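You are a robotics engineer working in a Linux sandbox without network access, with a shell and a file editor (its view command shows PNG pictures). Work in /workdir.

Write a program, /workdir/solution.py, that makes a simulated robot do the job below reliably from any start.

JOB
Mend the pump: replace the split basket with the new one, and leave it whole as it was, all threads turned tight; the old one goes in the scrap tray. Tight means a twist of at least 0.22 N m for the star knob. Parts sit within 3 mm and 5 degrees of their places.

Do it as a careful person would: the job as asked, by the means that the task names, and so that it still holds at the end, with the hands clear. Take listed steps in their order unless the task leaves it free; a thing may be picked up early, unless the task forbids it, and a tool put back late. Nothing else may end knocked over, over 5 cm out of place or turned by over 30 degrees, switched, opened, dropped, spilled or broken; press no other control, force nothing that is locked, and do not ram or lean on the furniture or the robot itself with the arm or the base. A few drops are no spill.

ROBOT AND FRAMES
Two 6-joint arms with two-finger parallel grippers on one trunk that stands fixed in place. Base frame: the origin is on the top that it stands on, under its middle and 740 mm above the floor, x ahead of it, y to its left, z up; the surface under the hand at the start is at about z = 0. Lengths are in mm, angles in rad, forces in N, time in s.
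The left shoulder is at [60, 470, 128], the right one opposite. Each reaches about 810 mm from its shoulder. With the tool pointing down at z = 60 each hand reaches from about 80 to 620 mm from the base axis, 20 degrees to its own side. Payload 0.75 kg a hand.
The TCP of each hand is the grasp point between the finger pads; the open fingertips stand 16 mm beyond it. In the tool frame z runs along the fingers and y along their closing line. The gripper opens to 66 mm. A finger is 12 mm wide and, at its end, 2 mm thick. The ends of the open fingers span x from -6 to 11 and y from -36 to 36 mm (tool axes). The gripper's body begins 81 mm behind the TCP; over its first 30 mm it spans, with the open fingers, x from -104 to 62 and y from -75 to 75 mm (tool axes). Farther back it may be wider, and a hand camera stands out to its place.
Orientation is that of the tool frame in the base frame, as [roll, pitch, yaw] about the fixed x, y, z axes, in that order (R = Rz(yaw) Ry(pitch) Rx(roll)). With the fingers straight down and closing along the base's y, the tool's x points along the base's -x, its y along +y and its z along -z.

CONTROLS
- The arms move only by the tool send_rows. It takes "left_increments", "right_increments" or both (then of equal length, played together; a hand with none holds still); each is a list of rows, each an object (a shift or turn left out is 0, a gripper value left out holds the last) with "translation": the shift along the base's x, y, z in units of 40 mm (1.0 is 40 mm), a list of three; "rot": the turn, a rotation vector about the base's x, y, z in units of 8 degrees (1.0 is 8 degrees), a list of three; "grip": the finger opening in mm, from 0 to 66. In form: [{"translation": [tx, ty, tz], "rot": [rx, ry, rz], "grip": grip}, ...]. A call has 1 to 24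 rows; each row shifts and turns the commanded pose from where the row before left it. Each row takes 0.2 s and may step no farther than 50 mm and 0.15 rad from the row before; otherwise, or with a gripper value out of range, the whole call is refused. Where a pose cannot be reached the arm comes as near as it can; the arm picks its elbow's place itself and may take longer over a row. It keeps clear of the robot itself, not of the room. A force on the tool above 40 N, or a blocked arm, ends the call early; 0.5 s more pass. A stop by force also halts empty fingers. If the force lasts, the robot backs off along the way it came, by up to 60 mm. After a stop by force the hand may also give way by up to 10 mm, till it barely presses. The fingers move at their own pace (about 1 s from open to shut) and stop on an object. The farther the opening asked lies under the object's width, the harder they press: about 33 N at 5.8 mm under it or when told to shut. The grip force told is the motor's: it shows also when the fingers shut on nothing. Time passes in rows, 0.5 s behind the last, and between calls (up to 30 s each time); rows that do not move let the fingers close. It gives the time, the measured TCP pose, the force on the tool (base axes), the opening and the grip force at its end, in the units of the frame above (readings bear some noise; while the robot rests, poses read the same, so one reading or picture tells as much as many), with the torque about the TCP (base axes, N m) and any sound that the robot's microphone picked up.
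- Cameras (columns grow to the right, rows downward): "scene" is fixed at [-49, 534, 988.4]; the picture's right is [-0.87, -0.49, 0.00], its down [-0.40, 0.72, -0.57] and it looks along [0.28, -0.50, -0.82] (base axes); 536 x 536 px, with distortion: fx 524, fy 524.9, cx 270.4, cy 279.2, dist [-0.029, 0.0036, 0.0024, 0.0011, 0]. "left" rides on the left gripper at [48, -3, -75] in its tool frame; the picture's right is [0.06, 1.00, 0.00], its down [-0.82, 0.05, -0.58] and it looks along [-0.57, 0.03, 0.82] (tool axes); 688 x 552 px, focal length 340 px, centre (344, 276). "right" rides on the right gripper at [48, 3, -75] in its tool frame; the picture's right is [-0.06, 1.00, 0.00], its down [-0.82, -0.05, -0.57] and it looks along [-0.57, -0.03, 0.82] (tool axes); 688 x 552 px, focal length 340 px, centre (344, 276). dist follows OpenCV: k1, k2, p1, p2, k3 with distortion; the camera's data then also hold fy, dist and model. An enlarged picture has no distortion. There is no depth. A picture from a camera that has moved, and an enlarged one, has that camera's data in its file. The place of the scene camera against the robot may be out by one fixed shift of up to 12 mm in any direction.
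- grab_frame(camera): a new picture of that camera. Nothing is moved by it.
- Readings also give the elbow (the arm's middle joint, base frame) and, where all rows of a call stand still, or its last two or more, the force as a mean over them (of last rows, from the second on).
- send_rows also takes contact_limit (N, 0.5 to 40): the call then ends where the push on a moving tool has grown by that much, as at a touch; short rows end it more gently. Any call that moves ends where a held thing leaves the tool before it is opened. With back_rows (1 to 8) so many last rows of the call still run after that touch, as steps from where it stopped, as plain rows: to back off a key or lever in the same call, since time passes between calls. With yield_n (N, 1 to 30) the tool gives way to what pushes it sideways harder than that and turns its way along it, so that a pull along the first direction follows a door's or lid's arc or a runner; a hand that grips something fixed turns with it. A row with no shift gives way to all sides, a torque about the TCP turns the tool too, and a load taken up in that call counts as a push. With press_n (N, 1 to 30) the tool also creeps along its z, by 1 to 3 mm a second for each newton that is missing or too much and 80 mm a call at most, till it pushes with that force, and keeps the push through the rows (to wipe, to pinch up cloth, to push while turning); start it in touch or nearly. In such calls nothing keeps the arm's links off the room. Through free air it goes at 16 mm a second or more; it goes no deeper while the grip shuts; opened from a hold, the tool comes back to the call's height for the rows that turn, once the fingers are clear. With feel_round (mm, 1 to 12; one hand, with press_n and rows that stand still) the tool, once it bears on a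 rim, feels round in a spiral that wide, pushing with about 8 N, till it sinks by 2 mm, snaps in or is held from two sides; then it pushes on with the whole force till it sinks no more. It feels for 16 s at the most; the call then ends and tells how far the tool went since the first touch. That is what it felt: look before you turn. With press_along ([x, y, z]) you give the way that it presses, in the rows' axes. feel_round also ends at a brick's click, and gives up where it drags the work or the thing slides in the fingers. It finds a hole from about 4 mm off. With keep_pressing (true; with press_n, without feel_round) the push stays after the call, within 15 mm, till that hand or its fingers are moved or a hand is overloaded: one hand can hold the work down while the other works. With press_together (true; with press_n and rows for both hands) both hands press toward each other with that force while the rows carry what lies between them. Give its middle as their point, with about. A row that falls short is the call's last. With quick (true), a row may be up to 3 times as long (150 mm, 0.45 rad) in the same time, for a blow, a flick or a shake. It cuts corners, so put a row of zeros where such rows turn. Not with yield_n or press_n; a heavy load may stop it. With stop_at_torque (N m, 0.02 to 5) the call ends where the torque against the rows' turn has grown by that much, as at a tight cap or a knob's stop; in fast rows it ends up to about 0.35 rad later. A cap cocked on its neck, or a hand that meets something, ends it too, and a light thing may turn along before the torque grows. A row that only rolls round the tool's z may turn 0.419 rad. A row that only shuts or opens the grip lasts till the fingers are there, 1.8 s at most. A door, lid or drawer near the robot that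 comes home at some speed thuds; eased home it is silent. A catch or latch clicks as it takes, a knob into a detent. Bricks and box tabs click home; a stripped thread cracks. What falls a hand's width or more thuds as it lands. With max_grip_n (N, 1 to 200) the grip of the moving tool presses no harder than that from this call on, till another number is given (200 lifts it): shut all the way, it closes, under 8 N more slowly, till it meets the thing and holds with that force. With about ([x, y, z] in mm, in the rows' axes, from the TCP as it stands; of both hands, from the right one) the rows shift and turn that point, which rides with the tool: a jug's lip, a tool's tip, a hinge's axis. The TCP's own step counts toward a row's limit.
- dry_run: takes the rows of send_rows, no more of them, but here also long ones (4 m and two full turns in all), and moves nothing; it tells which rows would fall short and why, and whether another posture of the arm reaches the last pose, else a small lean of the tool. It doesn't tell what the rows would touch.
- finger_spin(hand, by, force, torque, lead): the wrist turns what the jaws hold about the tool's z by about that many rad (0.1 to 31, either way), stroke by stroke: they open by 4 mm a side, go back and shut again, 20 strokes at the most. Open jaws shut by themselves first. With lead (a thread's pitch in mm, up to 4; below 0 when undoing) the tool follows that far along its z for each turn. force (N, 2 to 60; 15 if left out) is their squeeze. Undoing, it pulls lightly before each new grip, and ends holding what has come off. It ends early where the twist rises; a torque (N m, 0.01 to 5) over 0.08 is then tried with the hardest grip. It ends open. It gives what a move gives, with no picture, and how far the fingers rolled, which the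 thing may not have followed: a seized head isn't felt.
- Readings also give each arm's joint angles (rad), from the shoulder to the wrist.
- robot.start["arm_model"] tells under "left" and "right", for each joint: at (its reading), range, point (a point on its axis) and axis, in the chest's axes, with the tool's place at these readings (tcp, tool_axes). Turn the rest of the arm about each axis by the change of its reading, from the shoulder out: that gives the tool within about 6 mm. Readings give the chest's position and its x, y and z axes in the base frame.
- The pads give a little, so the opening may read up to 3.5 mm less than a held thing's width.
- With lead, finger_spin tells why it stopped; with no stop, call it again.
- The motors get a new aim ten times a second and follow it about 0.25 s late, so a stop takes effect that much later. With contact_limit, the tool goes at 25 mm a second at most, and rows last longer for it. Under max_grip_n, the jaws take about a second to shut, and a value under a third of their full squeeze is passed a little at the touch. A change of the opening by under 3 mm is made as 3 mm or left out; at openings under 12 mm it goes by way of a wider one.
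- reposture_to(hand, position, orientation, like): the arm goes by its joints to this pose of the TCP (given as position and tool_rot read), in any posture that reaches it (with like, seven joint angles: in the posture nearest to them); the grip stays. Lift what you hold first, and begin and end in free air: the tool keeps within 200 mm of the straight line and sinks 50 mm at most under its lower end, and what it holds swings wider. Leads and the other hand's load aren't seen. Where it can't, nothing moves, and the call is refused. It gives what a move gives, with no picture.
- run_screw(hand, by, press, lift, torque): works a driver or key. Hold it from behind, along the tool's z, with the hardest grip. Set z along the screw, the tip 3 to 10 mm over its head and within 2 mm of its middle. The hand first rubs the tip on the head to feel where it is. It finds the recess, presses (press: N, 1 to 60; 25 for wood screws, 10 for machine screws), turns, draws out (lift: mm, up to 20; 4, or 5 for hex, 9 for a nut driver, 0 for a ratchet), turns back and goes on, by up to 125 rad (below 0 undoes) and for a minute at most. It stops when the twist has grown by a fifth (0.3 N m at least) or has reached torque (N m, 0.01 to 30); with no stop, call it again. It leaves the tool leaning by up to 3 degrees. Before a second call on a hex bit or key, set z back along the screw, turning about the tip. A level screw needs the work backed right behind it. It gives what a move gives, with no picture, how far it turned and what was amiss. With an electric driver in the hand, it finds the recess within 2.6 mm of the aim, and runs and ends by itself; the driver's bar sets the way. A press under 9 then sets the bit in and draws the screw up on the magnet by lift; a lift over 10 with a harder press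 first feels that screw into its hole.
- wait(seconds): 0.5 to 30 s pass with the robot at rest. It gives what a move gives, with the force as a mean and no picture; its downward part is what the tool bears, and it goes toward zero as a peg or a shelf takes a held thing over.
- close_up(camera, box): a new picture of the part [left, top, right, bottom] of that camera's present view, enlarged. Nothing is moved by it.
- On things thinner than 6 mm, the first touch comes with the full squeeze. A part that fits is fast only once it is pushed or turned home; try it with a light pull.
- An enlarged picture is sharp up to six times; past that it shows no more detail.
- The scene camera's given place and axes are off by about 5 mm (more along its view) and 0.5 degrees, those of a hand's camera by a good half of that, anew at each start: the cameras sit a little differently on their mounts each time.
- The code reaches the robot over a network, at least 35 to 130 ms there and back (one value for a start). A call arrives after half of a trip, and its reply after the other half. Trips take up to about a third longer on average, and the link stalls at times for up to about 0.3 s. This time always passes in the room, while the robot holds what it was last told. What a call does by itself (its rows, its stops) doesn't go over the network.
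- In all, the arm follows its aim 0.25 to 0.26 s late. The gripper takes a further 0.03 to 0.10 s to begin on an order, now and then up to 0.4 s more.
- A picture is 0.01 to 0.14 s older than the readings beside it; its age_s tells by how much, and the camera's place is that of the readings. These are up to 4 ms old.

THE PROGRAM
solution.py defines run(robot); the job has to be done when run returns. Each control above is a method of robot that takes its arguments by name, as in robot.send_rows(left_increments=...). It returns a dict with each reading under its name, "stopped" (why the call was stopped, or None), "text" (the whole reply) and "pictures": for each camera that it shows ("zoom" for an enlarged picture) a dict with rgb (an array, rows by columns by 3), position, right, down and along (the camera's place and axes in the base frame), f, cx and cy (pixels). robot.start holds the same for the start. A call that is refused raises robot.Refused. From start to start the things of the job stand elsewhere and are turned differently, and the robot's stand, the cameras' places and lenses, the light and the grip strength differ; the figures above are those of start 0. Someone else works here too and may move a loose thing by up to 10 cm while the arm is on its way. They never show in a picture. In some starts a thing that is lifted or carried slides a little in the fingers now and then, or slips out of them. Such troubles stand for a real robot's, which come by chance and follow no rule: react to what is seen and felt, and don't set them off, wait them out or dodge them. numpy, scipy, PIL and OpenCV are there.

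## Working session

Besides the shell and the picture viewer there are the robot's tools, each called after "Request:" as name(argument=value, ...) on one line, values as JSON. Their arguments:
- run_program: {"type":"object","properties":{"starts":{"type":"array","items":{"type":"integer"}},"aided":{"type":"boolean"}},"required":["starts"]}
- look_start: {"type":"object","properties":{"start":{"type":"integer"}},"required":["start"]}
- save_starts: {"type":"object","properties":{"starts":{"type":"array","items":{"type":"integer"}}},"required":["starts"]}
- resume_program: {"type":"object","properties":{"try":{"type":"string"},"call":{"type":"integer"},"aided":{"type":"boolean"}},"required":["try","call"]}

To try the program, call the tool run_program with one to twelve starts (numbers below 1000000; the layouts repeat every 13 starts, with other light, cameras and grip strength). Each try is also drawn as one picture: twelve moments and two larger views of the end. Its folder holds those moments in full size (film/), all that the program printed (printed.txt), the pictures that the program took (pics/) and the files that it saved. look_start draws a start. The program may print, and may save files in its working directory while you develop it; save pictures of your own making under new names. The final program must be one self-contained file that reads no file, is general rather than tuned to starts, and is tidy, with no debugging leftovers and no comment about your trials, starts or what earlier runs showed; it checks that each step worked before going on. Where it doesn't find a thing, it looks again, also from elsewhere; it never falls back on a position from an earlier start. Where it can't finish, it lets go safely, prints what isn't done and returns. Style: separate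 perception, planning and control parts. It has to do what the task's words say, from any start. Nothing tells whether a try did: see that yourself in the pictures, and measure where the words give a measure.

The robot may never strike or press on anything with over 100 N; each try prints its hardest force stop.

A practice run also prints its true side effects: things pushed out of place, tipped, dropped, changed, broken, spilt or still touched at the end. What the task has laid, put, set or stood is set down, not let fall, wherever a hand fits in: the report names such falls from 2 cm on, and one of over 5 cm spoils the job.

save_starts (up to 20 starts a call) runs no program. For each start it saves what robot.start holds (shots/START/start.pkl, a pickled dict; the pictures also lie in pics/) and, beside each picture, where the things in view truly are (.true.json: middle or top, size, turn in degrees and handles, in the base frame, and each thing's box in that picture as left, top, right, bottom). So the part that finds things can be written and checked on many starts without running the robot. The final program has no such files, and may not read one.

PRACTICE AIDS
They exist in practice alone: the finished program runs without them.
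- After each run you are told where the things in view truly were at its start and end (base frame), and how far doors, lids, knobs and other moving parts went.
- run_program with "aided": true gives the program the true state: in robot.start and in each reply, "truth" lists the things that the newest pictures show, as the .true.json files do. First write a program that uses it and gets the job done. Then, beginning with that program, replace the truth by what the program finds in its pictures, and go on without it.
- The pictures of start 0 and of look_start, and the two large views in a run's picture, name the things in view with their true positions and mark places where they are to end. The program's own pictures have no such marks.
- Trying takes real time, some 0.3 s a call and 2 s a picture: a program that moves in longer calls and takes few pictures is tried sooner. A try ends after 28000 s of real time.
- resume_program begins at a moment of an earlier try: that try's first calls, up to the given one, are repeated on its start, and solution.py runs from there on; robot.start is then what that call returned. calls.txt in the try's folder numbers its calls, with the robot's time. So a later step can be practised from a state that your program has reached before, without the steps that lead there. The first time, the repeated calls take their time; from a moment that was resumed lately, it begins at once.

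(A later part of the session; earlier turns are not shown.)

View /tmp/m.png

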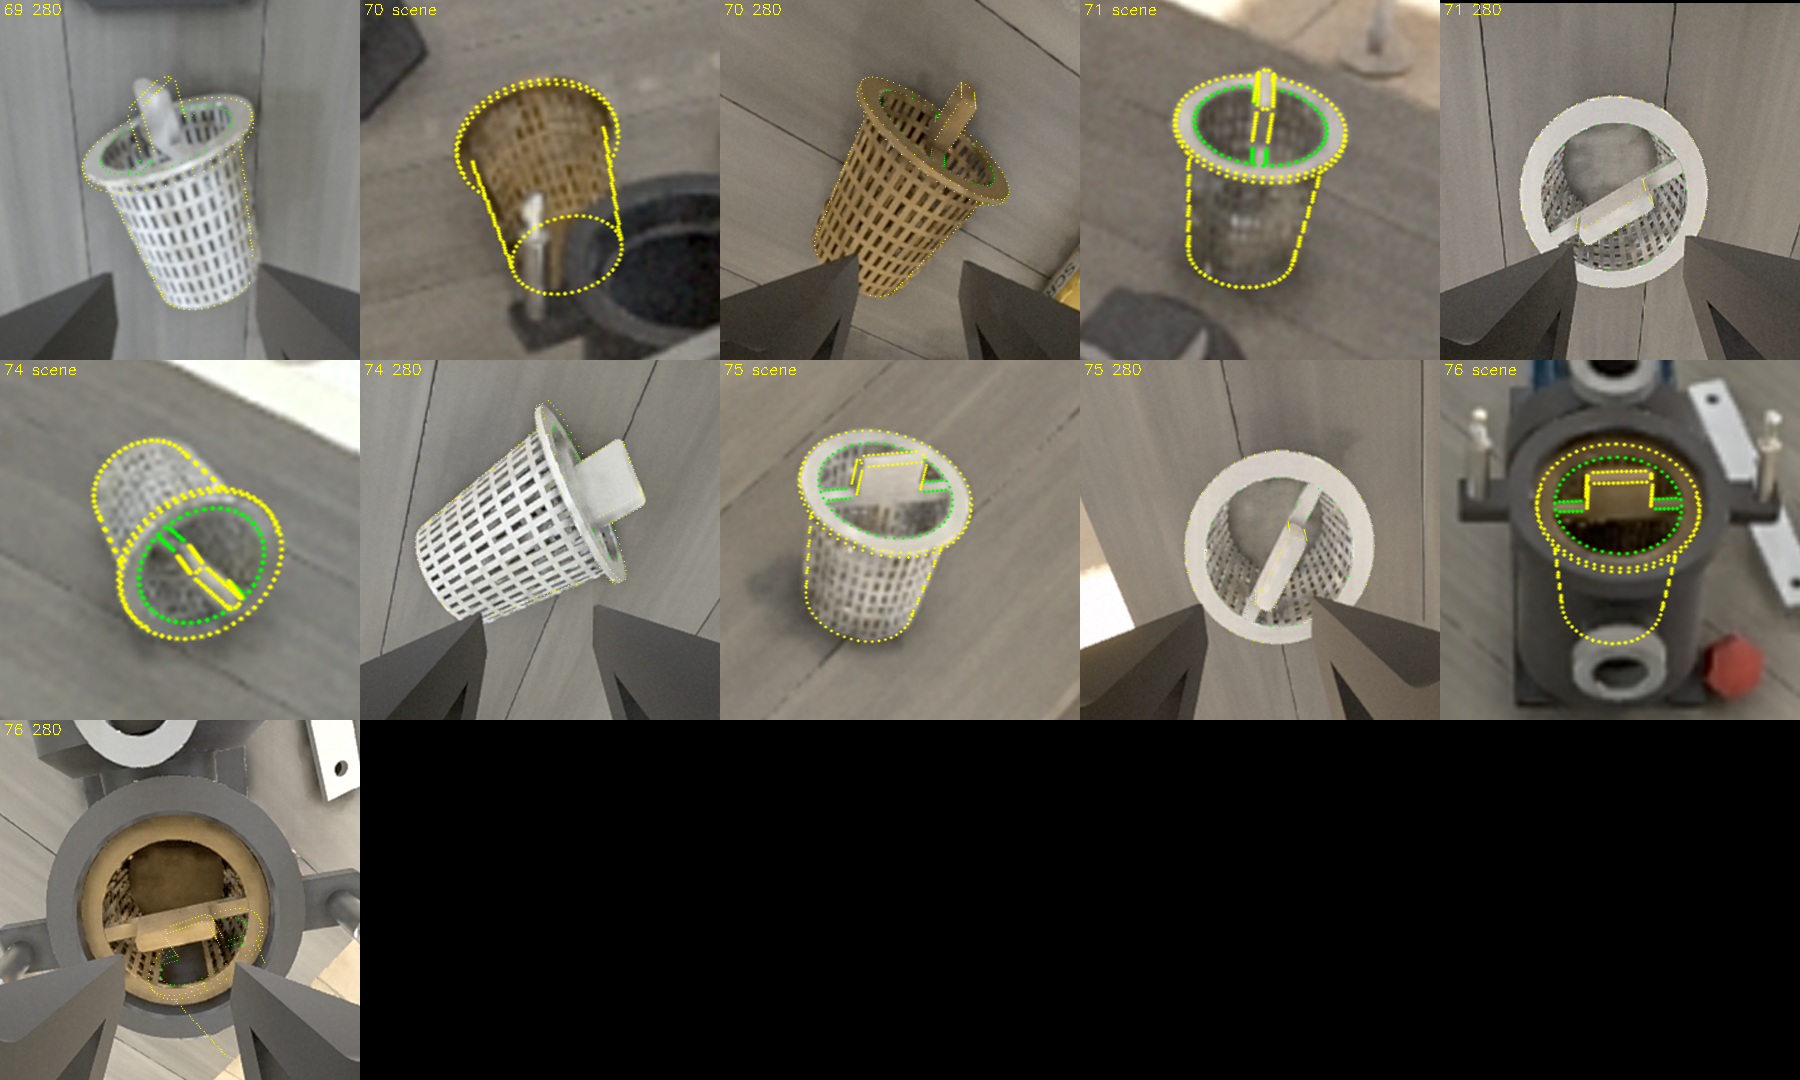

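```bash
cd /workdir; ls; wc -l src/*.py; ls runs | tail -20
```

```text
__pycache__
bak
dev
ev.sh
last.sh
mk.sh
pics
runs
shots
solution.py
src
start0
tools
   105 src/a_geom.py
   140 src/b_shape.py
    97 src/c_parts.py
   209 src/d_view.py
    34 src/e_hand.py
   166 src/e_scan.py
    53 src/f_error.py
    56 src/f_world.py
    84 src/g_kin.py
   313 src/h_plan.py
   288 src/k_arm.py
   390 src/m_hand.py
   158 src/n_scout.py
   144 src/z_main.py
  2237 total
027_start52
027_start53
027_start54
027_start55
027_start56
027_start57
027_start58
027_start59
027_start60
027_start61
027_start62
027_start63
028_start66
028_start68
028_start69
028_start70
028_start71
028_start74
028_start75
028_start76
```

```bash
cd /workdir; cat src/a_geom.py src/b_shape.py src/c_parts.py
```

```text
import math
from collections import namedtuple
from contextlib import suppress
from dataclasses import dataclass, field

import cv2
import numpy as np
from scipy.sparse.csgraph import dijkstra
from scipy.spatial.transform import Rotation

# =============================================================================
# Geometry.  Poses are 4 x 4 matrices; lengths are in mm, angles in rad.
# =============================================================================

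DEG, TURN = math.pi / 180, 2 * math.pi
UP = np.array([0.0, 0.0, 1.0])


def rotation(vector):
    return Rotation.from_rotvec(vector).as_matrix()


def rotation_vector(matrix):
    return Rotation.from_matrix(matrix).as_rotvec()


def turn_y(angle):
    c, s = math.cos(angle), math.sin(angle)
    return np.array([[c, 0, s], [0, 1, 0], [-s, 0, c]])


def turn_z(angle):
    c, s = math.cos(angle), math.sin(angle)
    return np.array([[c, -s, 0], [s, c, 0], [0, 0, 1]])


def pose(position=(0, 0, 0), axes=None):
    result = np.eye(4)
    result[:3, 3] = position
    if axes is not None:
        result[:3, :3] = axes
    return result


def upright(x, y, z=0.0, yaw=0.0):
    return pose((x, y, z), rotation(UP * yaw))


def levelled(frame, z):
    """The upright frame at height z over or under frame."""
    return upright(frame[0, 3], frame[1, 3], z, yaw_of(frame))


def inverse(frame):
    return pose(-frame[:3, :3].T @ frame[:3, 3], frame[:3, :3].T)


def transform(frame, points):
    return np.asarray(points, float) @ frame[:3, :3].T + frame[:3, 3]


def within(frame, points):
    """Points in a frame's own axes."""
    return (points - frame[:3, 3]) @ frame[:3, :3]


def shifted(frame, shift):
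    return pose(frame[:3, 3] + shift, frame[:3, :3])


def nudge(change, pivot):
    """The motion that turns by change[3:] about pivot and then shifts by change[:3]."""
    turn = rotation(change[3:])
    return pose(pivot + change[:3] - turn @ pivot, turn)


def difference(goal, frame):
    """Shift and rotation vector that take frame to goal."""
    return np.r_[goal[:3, 3] - frame[:3, 3], rotation_vector(goal[:3, :3] @ frame[:3, :3].T)]


def yaw_of(frame):
    return math.atan2(frame[1, 0], frame[0, 0])


def lean_of(frame):
    return math.acos(np.clip(frame[2, 2], -1, 1))


def bearing(vector):
    return math.atan2(vector[1], vector[0])


def wrap(angle, period=TURN):
    return (angle + period / 2) % period - period / 2


def length(vector):
    return float(np.linalg.norm(vector))


def spread(*deviations):
    """Covariance of a pose from its deviations: three in mm, three in degrees."""
    return np.diag((np.array(deviations, float) * [1, 1, 1, DEG, DEG, DEG]) ** 2)



# =============================================================================
# Perception: shapes made of edges and solids
# =============================================================================

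ANY, BRIGHT, RED, YELLOW, DARK = range(5)   # how a face differs from what lies past its edge

Cylinder = namedtuple("Cylinder", "radius bottom top bore cue frame")
Box = namedtuple("Box", "low high frame")


@dataclass
class Shape:
    """Edges to look for, and solids that hide things and are kept clear of.

    An edge point is a row: position (3), tangent (3), direction off its face (3), cue.
    """
    edges: np.ndarray = field(default_factory=lambda: np.zeros((0, 10)))
    cylinders: list = field(default_factory=list)
    boxes: list = field(default_factory=list)

    def __add__(self, other):
        return Shape(np.vstack([self.edges, other.edges]), self.cylinders + other.cylinders, self.boxes + other.boxes)

    def placed(self, frame):
        edges = self.edges.copy()
        edges[:, :9] = (edges[:, :9].reshape(-1, 3) @ frame[:3, :3].T).reshape(-1, 9)
        edges[:, :3] += frame[:3, 3]
        return Shape(edges, *([s._replace(frame=frame @ s.frame) for s in solids] for solids in (self.cylinders, self.boxes)))

    def edges_from(self, eye):
        """All edge points, with the outlines of the cylinders that have a cue, as seen from eye."""
        rows = [self.edges]
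        for c in self.cylinders:
            offset = within(c.frame, eye)[:2]
            for side in (-1, 1) if c.cue is not None and length(offset) > 2 * c.radius else ():
                out = turn_z(bearing(offset) + side * math.acos(c.radius / length(offset)))[:, 0]
                rows.append(line(c.radius * out + UP * c.bottom, c.radius * out + UP * c.top, out, c.cue, 2.5).placed(c.frame).edges)
        return np.vstack(rows)

    def hides(self, eye, points, slack=0.8):
        """Which points lie behind the solids, seen from eye (all in the shape's frame)."""
        hidden = np.zeros(len(points), bool)

        def slab(start, ray, low, high):
            ray = np.where(np.abs(ray) < 1e-9, 1e-9, ray)
            a, b = (low + slack - start) / ray, (high - slack - start) / ray
            return np.minimum(a, b), np.maximum(a, b)

        for c in self.cylinders:
            start, ray = within(c.frame, points), (eye - points) @ c.frame[:3, :3]
            a = (ray[:, :2] ** 2).sum(1) + 1e-9
            b = (start[:, :2] * ray[:, :2]).sum(1)

            def inside(radius):
                root = np.sqrt(np.maximum(b * b - a * ((start[:, :2] ** 2).sum(1) - radius ** 2), 0))
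                return (-b - root) / a, (-b + root) / a

            (low, high), (near, far) = slab(start[:, 2], ray[:, 2], c.bottom, c.top), inside(c.radius - slack)
            enter, leave = np.maximum(np.maximum(low, near), 0), np.minimum(np.minimum(high, far), 1)
            blocked = enter < leave
            if c.bore:
                near, far = inside(c.bore + slack)
                blocked &= (enter < near) | (far < leave)
            hidden |= blocked
        for low, high, frame in self.boxes:
            enter, leave = slab(within(frame, points), (eye - points) @ frame[:3, :3], low, high)
            hidden |= np.maximum(enter.max(1), 0) < np.minimum(leave.min(1), 1)
        return hidden

    def gap(self, points):
        """Distances from points to the nearest solid, below 0 inside one."""
        def distance(beyond):
            return np.linalg.norm(np.maximum(beyond, 0), axis=-1) + np.minimum(beyond.max(-1), 0)

        gaps = np.full(points.shape[:-1], 1e4)
        for c in self.cylinders:
            local = within(c.frame, points)
            gaps = np.minimum(gaps, distance(np.stack([np.hypot(local[..., 0], local[..., 1]) - c.radius,
                                                       np.maximum(c.bottom - local[..., 2], local[..., 2] - c.top)], -1)))
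        for low, high, frame in self.boxes:
            local = within(frame, points)
            gaps = np.minimum(gaps, distance(np.maximum(low - local, local - high)))
        return gaps

    def skin(self, step=22.0):
        """Points on the surfaces of the solids."""
        def marks(low, high):
            return np.linspace(low, high, math.ceil((high - low) / step) + 1)

        points = []
        for c in self.cylinders:
            levels = [(c.radius, z) for z in marks(c.bottom, c.top)] + [(r, c.bottom) for r in marks(0, c.radius)[:-1]]
            points += list(transform(c.frame, [(r * math.cos(a), r * math.sin(a), z) for r, z in levels for a in
                                               np.linspace(0, TURN, max(1, math.ceil(TURN * r / step)), endpoint=False)]))
        for low, high, frame in self.boxes:
            grid = np.stack(np.meshgrid(*map(marks, low, high)), -1).reshape(-1, 3)
            points += list(transform(frame, grid[((grid == low) | (grid == high)).any(1)]))
        return np.array(points)


def curve(points, tangents, outs, cue):
    rows = np.zeros((len(points), 10))
    rows[:, :3], rows[:, 3:6], rows[:, 6:9], rows[:, 9] = points, tangents, outs, cue
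    return Shape(rows)


def line(start, end, out, cue, step=4.0):
    start, end = np.array(start, float), np.array(end, float)
    count = max(2, round(length(end - start) / step))
    share = (np.arange(count)[:, None] + 0.5) / count
    return curve(start + share * (end - start), (end - start) / length(end - start), out, cue)


def ring(radius, z, cue, count, centre=(0, 0), hole=False):
    """A level circle: the outer edge of a face, or with hole its inner edge."""
    angle = (np.arange(count) + 0.5) * TURN / count
    out = np.c_[np.cos(angle), np.sin(angle), np.zeros(count)]
    return curve(radius * out + (*centre, z), np.cross(UP, out), -out if hole else out, cue)


def rectangle(half_x, half_y, z, cue, step=4.0, corner=0.0):
    shape = Shape()
    for s in (-1, 1):
        shape += line((s * half_x, corner - half_y, z), (s * half_x, half_y - corner, z), (s, 0, 0), cue, step)
        shape += line((corner - half_x, s * half_y, z), (half_x - corner, s * half_y, z), (0, s, 0), cue, step)
    return shape


def cylinder(radius, bottom, top, centre=(0, 0), cue=None, bore=0.0):
    return Shape(cylinders=[Cylinder(radius, bottom, top, bore, cue, pose((*centre, 0)))])


def box(low, high):
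    return Shape(boxes=[Box(np.array(low, float), np.array(high, float), np.eye(4))])


def joined(shapes):
    return sum(shapes, Shape())


# =============================================================================
# Perception: the parts.  Each frame lies in the middle of the part's underside;
# the pump's lies on the table under the strainer pot, x toward the motor.
# =============================================================================

STUD_Y, STUD_TOP, RIM_Z = 84.0, 233.6, 165.0
BASKET_Z, LID_Z, BAR_Z, KNOB_Z = 53.0, 158.0, 209.0, 223.0
TRAY_FLOOR, TRAY_RIM = 4.0, 35.0
PITCH, THREAD = 1.25, 7.5   # of the studs; a knob comes free that far over its seat


def star(z, cue):
    def outline(a):
        return (18.43 + 1.52 * np.cos(6 * a))[:, None] * np.c_[np.cos(a), np.sin(a), np.zeros(len(a))]
    angle = (np.arange(60) + 0.5) * math.pi / 30
    tangent = outline(angle + 1e-3) - outline(angle - 1e-3)
    tangent /= np.linalg.norm(tangent, axis=1)[:, None]
    return curve(outline(angle) + UP * z, tangent, np.cross(tangent, UP), cue)


def stud(y):
    return (cylinder(6.5, 170, 208.7, (0, y), ANY) + ring(6.5, 208.7, ANY, 12, (0, y))
            + cylinder(4, 208.7, STUD_TOP - 1, (0, y), ANY) + ring(3.1, STUD_TOP, ANY, 10, (0, y)))


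KNOB = star(26.9, ANY) + star(15.1, RED) + cylinder(18, 14, 27.5) + cylinder(10.7, 0, 13, cue=RED)
BAR = (rectangle(100, 13, 14, ANY, 5) + box((-100, -13, 0), (100, 13, 14))
       + joined(ring(4.8, 14, ANY, 12, (s * STUD_Y, 0), hole=True) for s in (-1, 1)))
LID = (ring(65.9, 13.4, ANY, 72) + ring(47.9, 13.4, ANY, 48) + cylinder(66, 6, 13.4) + cylinder(52, 0, 6)
       + cylinder(42, 13, 29) + cylinder(17.6, 32, 51, cue=ANY) + ring(17.6, 51, ANY, 24))
BASKET = (ring(51, 100, ANY, 60) + ring(39.7, 100, BRIGHT, 48, hole=True) + rectangle(19.7, 4.6, 126, ANY, 3, 2)
          + joined(line((s * 22, t * 4.1, 99.5), (s * 38, t * 4.1, 99.5), (0, t, 0), BRIGHT, 2.5)
                   for s in (-1, 1) for t in (-1, 1))
          + box((-20, -4.6, 97), (20, 4.6, 126)) + cylinder(51, 96, 99.5) + cylinder(41, 0, 96))
TRAY = (rectangle(80, 80, TRAY_RIM, YELLOW, 7, 10) + rectangle(74.5, 74.5, 1, YELLOW, 7, 10)
        + box((-74.5, -74.5, 0), (74.5, 74.5, 25)) + box((-79, -79, 25), (79, 79, TRAY_RIM)))
PUMP = (ring(27, 174.4, BRIGHT, 36, (97.9, 0)) + ring(16.7, 174.4, BRIGHT, 24, (97.9, 0), hole=True)
        + stud(STUD_Y) + stud(-STUD_Y) + cylinder(27, 140, 174, (97.9, 0))
        + cylinder(67, 0, RIM_Z, bore=54) + box((-12, 66, 145), (12, 96, RIM_Z)) + box((-12, -96, 145), (12, -66, RIM_Z))
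        + box((-90, -28, 60), (-60, 28, 135)) + box((60, -72, 0), (130, 72, 150)) + box((130, -62, 0), (236, 62, 160)))
OPEN_POT = ring(67, RIM_Z, ANY, 72)

# With the sides that show once a part has fallen over
WHOLE_KNOB = KNOB + star(26.9, RED) + ring(10.7, 0, RED, 30) + cylinder(18.5, 15, 27, cue=RED)
WHOLE_BASKET = (Shape(BASKET.edges, boxes=BASKET.boxes) + cylinder(51, 96, 99.5) + ring(51, 96, ANY, 60) + ring(33, 0, ANY, 48)
                + joined(cylinder(33 + (z + 6) / 10, z, z + 12, cue=ANY) for z in range(0, 96, 12))
                + joined(line((s * 20, t * 4.6, 102), (s * 20, t * 4.6, 124), (s, t, 0), ANY, 2) for s in (-1, 1) for t in (-1, 1)))


@dataclass(frozen=True, eq=False)
class Kind:
    """What a loose part looks like and how it is held."""
    shape: Shape
    period: float          # the turn after which it looks the same; 0 for a round one
    handle: float = 0.0    # the height on it at which the pads take it
    depth: float = 0.0     # the tool's z there
    width: float = 0.0     # the opening that the fingers read on it
    flat: bool = False     # whether it can only be taken across its y
    weight: float = 0.5    # N
    entry: float = 0.0     # how far over its place on the pump its close fit begins
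    play: float = 0.0      # how far it may be off sideways there
    whole: Shape = None    # what it looks like when it does not stand upright
    leans: tuple = ()      # the angles, in degrees, at which it may come to rest after a fall

    @property
    def middle(self):
        return UP * self.shape.edges[:, 2].max() / 2

    def resting(self, lean):
        """Its frame when it leans by so much on a level top, with its middle over the origin."""
        axes = turn_y(lean * DEG) @ turn_z(TURN / 4 * (self is STRAINER_BASKET))
        return pose(-(axes @ self.middle) * (1, 1, 0) - UP * (self.whole.skin(8) @ axes[2]).min(), axes)


STAR_KNOB = Kind(KNOB, TURN / 6, handle=21, depth=5, width=38.5, weight=0.2, entry=3.1, play=1.0,
                 whole=WHOLE_KNOB, leans=(0, 57, 90, 180))
CLAMP_BAR = Kind(BAR, math.pi, handle=8.5, depth=11, width=25.6, flat=True, weight=2.0, entry=24.6, play=1.0,
                 whole=BAR, leans=(0, 12))
STRAINER_LID = Kind(LID, 0.0, handle=43.5, depth=8, width=35, weight=1.5, entry=7.0, play=1.5,
                    whole=LID, leans=(0, 20, 40))
STRAINER_BASKET = Kind(BASKET, math.pi, handle=115, depth=5, width=8.5, flat=True, entry=16.0, play=2.0,
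                       whole=WHOLE_BASKET, leans=(0, 62, 82))
SCRAP_TRAY = Kind(TRAY, TURN / 4)


@dataclass(eq=False)
class Part:
    name: str
    kind: Kind
    seat: np.ndarray = None     # where it belongs, in the pump's frame
    mount: np.ndarray = None    # where it is in the pump's frame, while it is on the pump
    frame: np.ndarray = None    # where it stands, while it is neither on the pump nor held
    berth: np.ndarray = None    # the place on the table that is kept for it
    trail: np.ndarray = None    # the point at which it was last known to be
    tight: bool = False         # whether it has been tightened, for a knob
```

```bash
cd /workdir; cat src/d_view.py src/e_hand.py src/e_scan.py
```

```text
# =============================================================================
# Perception: fitting a shape to a picture
# =============================================================================


class View:
    """A picture, with the pose that its camera is believed to have."""

    def __init__(self, picture, frame=None):
        self.rgb = picture["rgb"]
        self.height, self.width = self.rgb.shape[:2]
        self.focal = np.array([picture["f"], picture.get("fy", picture["f"])])
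        self.centre = np.array([picture["cx"], picture["cy"]]) - 0.5
        self.dist = picture.get("dist")
        if frame is None:
            axes = np.column_stack([picture[name] for name in ("right", "down", "along")])
            frame = pose(picture["position"], Rotation.from_matrix(axes).as_matrix())
        self.frame = frame
        self.blocked = np.zeros((self.height, self.width), np.uint8)
        smooth = cv2.GaussianBlur(self.rgb.astype(np.float32), (0, 0), 0.7)
        red, green, blue = cv2.split(smooth + 12)
        self.layers = cv2.merge([np.sqrt((red + green + blue) / 3) / 4,
                                 (red - green) / (red + green) * 1.6,
                                 (green - blue) / (green + blue) * 1.6])

    @property
    def eye(self):
        return self.frame[:3, 3]

    def project(self, points):
        """Pixels and depths of points."""
        local = within(self.frame, points)
        depth = local[..., 2]
        plane = local[..., :2] / np.maximum(depth, 1.0)[..., None]
        if self.dist is not None:
            k1, k2, p1, p2, k3 = self.dist
            x, y = np.clip(plane[..., 0], -1.5, 1.5), np.clip(plane[..., 1], -1.5, 1.5)
            r2 = x * x + y * y
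            gain = 1 + r2 * (k1 + r2 * (k2 + r2 * k3))
            plane = np.stack([x * gain + 2 * p1 * x * y + p2 * (r2 + 2 * x * x),
                              y * gain + p1 * (r2 + 2 * y * y) + 2 * p2 * x * y], -1)
        return plane * self.focal + self.centre, depth

    def shows(self, points, margin=4):
        """Which points fall in the picture, clear of its blocked parts."""
        pixel, depth = self.project(points)
        inside = ((depth > 15) & (pixel.min(-1) >= margin)
                  & (pixel[..., 0] < self.width - margin) & (pixel[..., 1] < self.height - margin))
        pixel = np.where(inside[..., None], pixel, 0).astype(int)
        return inside & (self.blocked[pixel[..., 1], pixel[..., 0]] == 0)

    def block(self, points, margin=0.0):
        """Block the convex outline of points, widened by margin mm."""
        pixels, depth = self.project(points)
        if depth.min() > 15:
            outline = cv2.convexHull(np.round(np.clip(pixels, -5000, 5000)).astype(np.int32))
            cv2.fillConvexPoly(self.blocked, outline, 1)
            cv2.polylines(self.blocked, [outline], True, 1, 1 + min(250, round(2 * margin * self.focal[0] / depth.min())))

    def sample(self, image, pixels):
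        grid = np.ascontiguousarray(pixels, np.float32)
        return cv2.remap(image, grid, None, cv2.INTER_LINEAR, borderMode=cv2.BORDER_REPLICATE)


def in_sight(shape, edges, eye):
    """Which edge points the shape itself lets be seen; coloured ones count on its outline only."""
    seen = ~shape.hides(eye, edges[:, :3])
    coloured = np.isin(edges[:, 9], (RED, YELLOW))
    if coloured.any():
        beside = edges[coloured, :3] + 3 * edges[coloured, 6:9]
        seen[coloured] &= ~shape.hides(2 * beside - eye, beside)
    return seen


def hidden_by(others, eye, points):
    """Which points lie behind any of the (shape, frame) pairs."""
    hidden = np.zeros(len(points), bool)
    for shape, frame in others:
        hidden |= shape.hides(within(frame, eye), within(frame, points), -1.0)
    return hidden


def visible_edges(view, shape, frame, others=()):
    """The shape's edge points that the view should show; others are (shape, frame) in the way."""
    eye = within(frame, view.eye)
    edges = shape.edges_from(eye)
    points = transform(frame, edges[:, :3])
    keep = view.shows(points) & in_sight(shape, edges, eye) & ~hidden_by(others, view.eye, points)
    edges = edges[keep]
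    pixels, _ = view.project(points[keep])
    ahead, _ = view.project(transform(frame, edges[:, :3] + 0.5 * edges[:, 3:6]))
    scale = 0.5 * view.focal[0] / np.maximum(view.project(points[keep])[1], 1)
    return edges[np.linalg.norm(ahead - pixels, axis=1) > 0.2 * scale]


def edge_pixels(view, edges, frame):
    """Pixels of edge points, and the unit normals there that point off their faces."""
    pixels, _ = view.project(transform(frame, edges[:, :3]))
    tangent = view.project(transform(frame, edges[:, :3] + 0.5 * edges[:, 3:6]))[0] - pixels
    out = view.project(transform(frame, edges[:, :3] + 0.5 * edges[:, 6:9]))[0] - pixels
    normal = np.c_[tangent[:, 1], -tangent[:, 0]] / np.maximum(np.linalg.norm(tangent, axis=1), 1e-9)[:, None]
    return pixels, normal * np.where((normal * out).sum(1) < 0, -1, 1)[:, None]


def contrast(slope, cues):
    """How strongly the slopes of the three layers (last axis) speak for the cues."""
    light, red, yellow = slope[..., 0], slope[..., 1], slope[..., 2]
    by_cue = [np.sqrt(light ** 2 + red ** 2 + yellow ** 2), -light, -red, -yellow, light]
    return np.choose(np.asarray(cues, int), by_cue)


def find_edges(view, pixels, normals, cues, reach):
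    """Search along each normal; gives the offset of the likeliest edge and its weight."""
    count = int(reach) + 3
    steps = np.arange(-count, count + 1)
    grid = pixels[:, None] + steps[None, :, None] * normals[:, None]
    sideways = np.c_[-normals[:, 1], normals[:, 0]][:, None]
    profile = np.mean([view.sample(view.layers, grid + s * sideways) for s in (-2, -1, 0, 1, 2)], axis=0)
    slope = contrast((profile[:, 2:] - profile[:, :-2]) / 2, cues[:, None])
    left, middle, right = slope[:, :-2], slope[:, 1:-1], slope[:, 2:]
    offset = steps[2:-2] + np.clip(0.5 * (left - right) / np.minimum(left - 2 * middle + right, -1e-9), -0.5, 0.5)
    strength = np.where((middle > np.maximum(left, 0)) & (middle >= right), middle, 0)
    weight = np.clip((strength - 0.012) / 0.03, 0, 1)
    best = np.argmax(weight * np.sqrt(strength) * np.exp(-2 * (offset / reach) ** 2), axis=1)
    index = np.arange(len(pixels))
    return offset[index, best], weight[index, best]


@dataclass
class Fit:
    frame: np.ndarray        # the fitted pose
    information: np.ndarray  # what the picture alone tells about a nudge about the pivot
    support: float           # share of the expected edge points that were found in place
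    count: int               # number of expected edge points

    def is_good(self, support=0.6, count=24):
        return self.support >= support and self.count >= count


def fit_shape(view, shape, frame, doubt, pivot=None, others=(), reach=12.0, start=None):
    """Move shape from frame until its edges match the picture's.

    doubt is the covariance of frame as a nudge about pivot; start is a better first guess.
    """
    pivot = frame[:3, 3] if pivot is None else pivot
    prior = np.linalg.inv(doubt)
    change = np.zeros(6)
    if start is not None:
        motion = start @ inverse(frame)
        change = np.r_[transform(motion, pivot) - pivot, rotation_vector(motion[:3, :3])]
    probes = np.diag([0.05, 0.05, 0.05, 3e-4, 3e-4, 3e-4])
    information, support, count = np.zeros((6, 6)), 0.0, 0
    for search in [r for r in (32, 24, 16, 12, 8, 6, 4) if r <= reach] + [3, 2.5, 2.5]:
        now = nudge(change, pivot) @ frame
        edges = visible_edges(view, shape, now, others)
        if len(edges) < 8:
            return Fit(frame, np.zeros((6, 6)), 0.0, len(edges))
        pixels, normals = edge_pixels(view, edges, now)
        offset, weight = find_edges(view, pixels, normals, edges[:, 9], search)
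        jacobian = np.column_stack([
            ((view.project(transform(nudge(change + probe, pivot) @ frame, edges[:, :3]))[0] - pixels)
             * normals).sum(1) / probe.sum() for probe in probes])
        step = np.zeros(6)
        for tolerance in (search, search / 2, search / 3, search / 3):
            trust = weight / (1 + ((offset - jacobian @ step) / tolerance) ** 2) ** 2 / (0.7 + search / 3) ** 2
            information = jacobian.T @ (trust[:, None] * jacobian)
            step = np.linalg.solve(information + prior, jacobian.T @ (trust * offset) - prior @ change)
        change += step
        support = float(np.mean((weight > 0.2) & (np.abs(offset - jacobian @ step) < 1.2)))
        count = len(edges)
    return Fit(nudge(change, pivot) @ frame, information, support, count)


def best_shifts(view, shape, frame, radius, others=(), keep=3):
    """Poses near frame at which the outline, slid up to radius pixels over the picture, matches best, with scores."""
    edges = visible_edges(view, shape, frame, others)
    if len(edges) < 8:
        return []
    edges = edges[::1 + len(edges) // 250]
    pixels, normals = edge_pixels(view, edges, frame)
    layers = cv2.GaussianBlur(view.layers, (0, 0), 2.5)
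    steps = np.arange(-(radius // 3), radius // 3 + 1) * 3.0
    shifts = np.stack(np.meshgrid(steps, steps), -1).reshape(-1, 2)
    grid = pixels[:, None] + shifts[None]
    slope = view.sample(layers, grid + 3 * normals[:, None]) - view.sample(layers, grid - 3 * normals[:, None])
    free = view.sample(view.blocked, grid) == 0
    score = (np.clip(contrast(slope, edges[:, 9:]), -0.1, 0.3) * free).mean(0).reshape(len(steps), -1).astype(np.float32)
    peaks = np.flatnonzero(score >= cv2.dilate(score, np.ones((5, 5))))
    depth = view.project(transform(frame, edges[:, :3]).mean(0))[1]
    return [(score.flat[i], shifted(frame, view.frame[:3, :2] @ shifts[i] * depth / view.focal[0]))
            for i in peaks[np.argsort(-score.flat[peaks])[:keep]]]


def best_of(fits):
    """The fit that explains most, where one that shows little of the shape counts for less."""
    most = max(fit.count for fit in fits)
    return max(fits, key=lambda fit: fit.support * min(fit.count, 0.8 * most))


def search_shape(view, shape, frame, doubt, pivot=None, others=(), radius=45):
    """Like fit_shape, for a frame that may be out by up to radius pixels and turned in the picture."""
    middle = transform(frame, shape.edges[:, :3].mean(0))
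    ray = (middle - view.eye) / length(middle - view.eye)
    turns = min(2, int(math.sqrt(ray @ doubt[3:, 3:] @ ray) / (2 * DEG))) if radius > 24 else 0
    guesses = [guess for turn in range(-turns, turns + 1) for guess in
               best_shifts(view, shape, nudge(np.r_[0, 0, 0, ray * turn * 4.5 * DEG], middle) @ frame, radius, others)]
    starts = [None] + [start for _, start in sorted(guesses, key=lambda guess: -guess[0])[:3 + turns]]
    return best_of([fit_shape(view, shape, frame, doubt, pivot, others, 12, start) for start in starts])

def finger_shape(opening):
    """The outline of the two fingers as the hand camera sees it, in the tool frame."""
    shape = Shape()
    for s in (-1, 1):
        near, far, root, back, heel = finger_corners(opening, s)[:5]
        shape += line(near, far, (0, -s, 0), DARK, 1.0) + line(far, root, (0, -s, 0), DARK, 2.0)
        shape += line(back, heel, (1, 0, 1), DARK, 1.5)
    return shape


def finger_corners(opening, side):
    corners = np.array([[8.05, 0.05, 16.1], [-1.4, -0.15, 15.5], [-19.7, 5.0, -35.0],
                        [8.05, 2.05, 16.1], [15.6, 17.0, -20.0], [20.5, 26.7, -43.3],
                        [-29.0, 7.5, -60.0], [19.5, 12.0, -32.0], [19.5, 70.0, -32.0], [-29.0, 70.0, -60.0]])
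    return (corners + (0, opening / 2, 0)) * (1, side, 1)


def mask_fingers(view, tool, opening):
    """Block the parts of a hand camera's view that its own fingers cover."""
    for side in (-1, 1):
        pixels = view.project(transform(tool, finger_corners(opening, side)))[0]
        for corners in ([3, 0, 1, 6, 9, 5], [7, 8, 9, 6]):
            cv2.fillPoly(view.blocked, [np.round(pixels[corners]).astype(np.int32)], 1)
    view.blocked = cv2.dilate(view.blocked, np.ones((9, 9), np.uint8))


def camera_mount(pictures, given):
    """How a camera truly sits on its hand, from pictures of the wide open fingers before different grounds."""
    view = View(dict(pictures[0], rgb=np.max([picture["rgb"] for picture in pictures], axis=0)), given)
    shape = finger_shape(OPEN)
    guesses = [guess for depth in range(-14, 15, 2) for guess in best_shifts(view, shape, pose(depth * given[:3, 2]), 54, keep=1)]
    fit = fit_shape(view, shape, np.eye(4), spread(3, 3, 3, 0.3, 0.3, 0.3), reach=6, start=max(guesses, key=lambda guess: guess[0])[1])
    return inverse(fit.frame) @ given if fit.is_good(0.7) else None


# =============================================================================
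# Perception: searching a wide area, and the free parts of the table
# =============================================================================


SHOULDERS = ((60, 470), (60, -470))


def level_grid(centre, half, step, z):
    """Points on a level square; rows run along y, columns along x."""
    marks = np.arange(-round(half / step), round(half / step) + 1) * step
    x, y = np.meshgrid(centre[0] + marks, centre[1] + marks)
    return np.stack([x, y, np.full_like(x, z)], -1)


def level_slopes(view, grid, step):
    """The slopes of the picture's layers along x and y over a grid; 0 where it is not in view."""
    pixels, depth = view.project(grid)
    seen = view.shows(grid)
    stride = step * view.focal[0] / np.median(depth[seen]) if seen.any() else 1.0
    layers = view.sample(cv2.GaussianBlur(view.layers, (0, 0), max(0.3, 0.4 * stride)), pixels)
    layers = cv2.GaussianBlur(layers, (0, 0), 0.8)
    return [np.gradient(layers, axis=axis) * seen[..., None] for axis in (1, 0)]


def flattened(shape, yaw, eye):
    """The edge points that eye sees of a turned shape, slid along its rays onto a few levels, with their normals there and cues."""
    edges = shape.edges_from(eye @ turn_z(yaw))
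    edges = edges[in_sight(shape, edges, eye @ turn_z(yaw))]
    edges = Shape(edges[::1 + len(edges) // 130]).placed(upright(0, 0, 0, yaw)).edges
    rays = (edges[:, :3] - eye) / (edges[:, 2:3] - eye[2])
    points = edges[:, :3] - rays * wrap(edges[:, 2:3], 6)
    normals, outs = np.cross(edges[:, 3:6] - rays * edges[:, 5:6], UP), edges[:, 6:9] - rays * edges[:, 8:9]
    return points, normals * np.sign((normals * outs).sum(1))[:, None], edges[:, 9]


def scan(view, shape, period, centre, half, keep=5):
    """The likeliest upright frames of shape, on the level of centre and up to half mm from it."""
    radius = np.linalg.norm(shape.edges[:, :2], axis=1).max()
    step = max(radius / 60, 1.2 * length(centre - view.eye) / view.focal[0], 1.2)
    border, size = round((radius + 8) / step), 2 * round(half / step) + 1
    slopes, answers = {}, {}

    def answer(z, cue, sector):
        if z not in slopes:
            slopes[z] = level_slopes(view, level_grid(centre, (size // 2 + border) * step, step, centre[2] + z), step)
        if (z, cue, sector) not in answers:
            (along_x, along_y), c, s = slopes[z], math.cos(sector * TURN / 16), math.sin(sector * TURN / 16)
            across, along = contrast(c * along_x + s * along_y, cue), contrast(c * along_y - s * along_x, cue)
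            answers[z, cue, sector] = np.clip(across - 0.7 * np.abs(along), -0.03, 0.03 if cue == ANY else 0.08)
        return answers[z, cue, sector]

    yaws = np.linspace(0, period, max(1, math.ceil(period * radius / step / 3)), endpoint=False)
    scores = np.zeros((len(yaws), size, size), np.float32)
    for score, yaw in zip(scores, yaws):
        points, normals, cues = flattened(shape, yaw, view.eye - centre)
        for point, normal, cue in zip(points, normals, cues):
            column, row = np.clip(border + np.round(point[:2] / step).astype(int), 0, 2 * border)
            sector = round(bearing(normal) / TURN * 16) % 16
            score += answer(round(point[2]), int(cue), sector)[row:row + size, column:column + size] / len(points)
    frames, places = [], level_grid(centre, half, step, centre[2])
    for _ in range(keep):
        turn, row, column = np.unravel_index(np.argmax(scores), scores.shape)
        frames.append(upright(*places[row, column], yaws[turn]))
        alike = np.abs(wrap(yaws - yaws[turn], period or TURN)) * radius < 50
        scores[alike, max(0, row - 5):row + 6, max(0, column - 5):column + 6] = -1
    return frames


def candidates(view, shape, period, centre, half, taken=(), others=()):
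    """Fits of an upright shape in an area, away from the taken frames, best first."""
    frames = [frame for frame in scan(view, shape, period, centre, half)
              if all(length((frame - other)[:2, 3]) > 35 for other in taken)]
    fits = [search_shape(view, shape, frame, spread(6, 6, 6, 1, 1, 3), None, others, 9) for frame in frames]
    return sorted(fits, key=lambda fit: -fit.support * min(fit.count, 60))


def fit_freely(view, kind, frame, others, slack=5.0):
    """Fit a part that need not stand upright, is so many mm and degrees off, and may be turned any way about its own axis."""
    axis, pivot = np.r_[0, 0, 0, frame[:3, 2]], transform(frame, kind.middle)
    rolls = {STAR_KNOB: (0, -20, 20), STRAINER_BASKET: (0, -30, 30, -60, 60, 90)}.get(kind, (0,))
    doubt = spread(*[slack] * 6) + np.outer(axis, axis) * (15 * DEG * (len(rolls) > 1)) ** 2
    return best_of([fit_shape(view, kind.whole, frame @ upright(0, 0, 0, roll * DEG), doubt, pivot, others, 8) for roll in rolls])


def fallen_candidates(view, kind, centre, half, others):
    """Fits of a part that has fallen onto the level of centre, up to half mm from it."""
    fits = []
    for lean in kind.leans:
        rest = kind.resting(lean)
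        frames = scan(view, kind.whole.placed(rest), TURN if lean % 180 else kind.period, centre, half, 3)
        fits += [fit_freely(view, kind, frame @ rest, others) for frame in frames]
    return fits


def followed(view, shape, period, frame, taken, others):
    """Where a thing has been moved to; frame itself, unless the view clearly shows it gone and nearby."""
    fit = search_shape(view, shape, frame, spread(6, 6, 3, 0.3, 0.3, 2), None, others, 9)
    if fit.is_good(0.0, 28) and not fit.is_good(0.5):
        for fit in candidates(view, shape, period, frame[:3, 3], 130, taken, others)[:1]:
            if fit.is_good(0.65):
                return levelled(fit.frame, frame[2, 3])
    return frame


class Table:
    """A map of the table top that has been seen to be bare, and of the wide areas in which anything may stand."""

    CENTRE, HALF, STEP = (200.0, 0.0), 640, 4.0
    TALLEST = 275.0     # of the things that may stand there

    def __init__(self):
        self.grid = level_grid(self.CENTRE, self.HALF, self.STEP, 0.0)
        self.bare = np.zeros(self.grid.shape[:2], bool)
        self.votes, self.depth = np.zeros(self.bare.shape), np.zeros(self.bare.shape)
        self.from_unknown = np.full(self.bare.shape, -1e3)

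    def depths(self, area):
        return cv2.distanceTransform(area.astype(np.uint8), cv2.DIST_L2, 5) * self.STEP

    def observe(self, view, weight, known, things):
        """Add the even surface round and between the known things on the table, unless things hide it."""
        seen = view.shows(self.grid) & (np.linalg.norm(self.grid - view.eye, axis=-1) < 1.9 * view.eye[2])
        seen[seen] = ~things.hides(view.eye, self.grid[seen], -8.0)
        rgb = cv2.medianBlur(view.sample(view.rgb, view.project(self.grid)[0]), 5)
        red, green, blue = cv2.split(np.log(cv2.GaussianBlur(rgb.astype(np.float32), (0, 0), 1.0) + 15))
        colour = np.stack([(red + green + blue) / 3, 4 * (red - green), 4 * (green - blue)], -1)
        even = seen & (np.linalg.norm(np.gradient(colour, axis=(0, 1)), axis=(0, -1)) < 0.055)
        feet = np.vstack([known.skin()[:, :2], SHOULDERS])
        sure = self.bare | ((self.grid[..., :2] > feet.min(0)) & (self.grid[..., :2] < feet.max(0))).all(-1)
        near, bare = sure | (known.gap(self.grid) < 60), np.zeros_like(even)
        for sample in self.patches(even, sure, 500):
            unlike = np.linalg.norm(colour - np.median(colour[sample & sure], axis=0), axis=-1)
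            bare |= np.any([bare] + self.patches(even & (unlike < 0.45), near & (unlike < 0.25), 30), axis=0)
        self.votes += np.where(bare, 1.0, np.where(even, -0.25, -0.7) * seen) * weight
        self.bare = cv2.morphologyEx((self.votes > 0).astype(np.uint8), cv2.MORPH_CLOSE, np.ones((5, 5))) > 0
        self.bare[[0, -1]] = self.bare[:, [0, -1]] = False
        self.depth = self.depths(self.bare)
        unknown = ~self.bare & (things.gap(self.grid + UP * 10) > 10)
        unknown &= self.depths(self.depths(unknown) < 70) < 95
        self.from_unknown = self.depths(~unknown) - self.depths(unknown)

    @staticmethod
    def patches(area, seeds, least):
        """The connected parts of an area that hold at least so many of the seeds."""
        labels = cv2.connectedComponents(cv2.morphologyEx(area.astype(np.uint8), cv2.MORPH_OPEN, np.ones((5, 5))), connectivity=4)[1]
        return [labels == label for label in np.flatnonzero(np.bincount(labels[seeds]) >= least) if label > 0]

    def rule_out(self, point):
        """Take a place that has turned out to be of no use off the map."""
        self.bare &= np.linalg.norm((self.grid - point)[..., :2], axis=-1) > 45
        self.depth = self.depths(self.bare)

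    def cells(self, points):
        index = np.clip(np.round((points[..., :2] - self.grid[0, 0, :2]) / self.STEP).astype(int), 0, len(self.depth) - 1)
        return index[..., 1], index[..., 0]

    def room(self, points):
        """How far points lie inside the bare parts."""
        return self.depth[self.cells(points)]

    def clearance(self, points):
        """How far points lie beside or over whatever may stand in the unknown areas."""
        return np.maximum(self.from_unknown[self.cells(points)], points[..., 2] - self.TALLEST)
```

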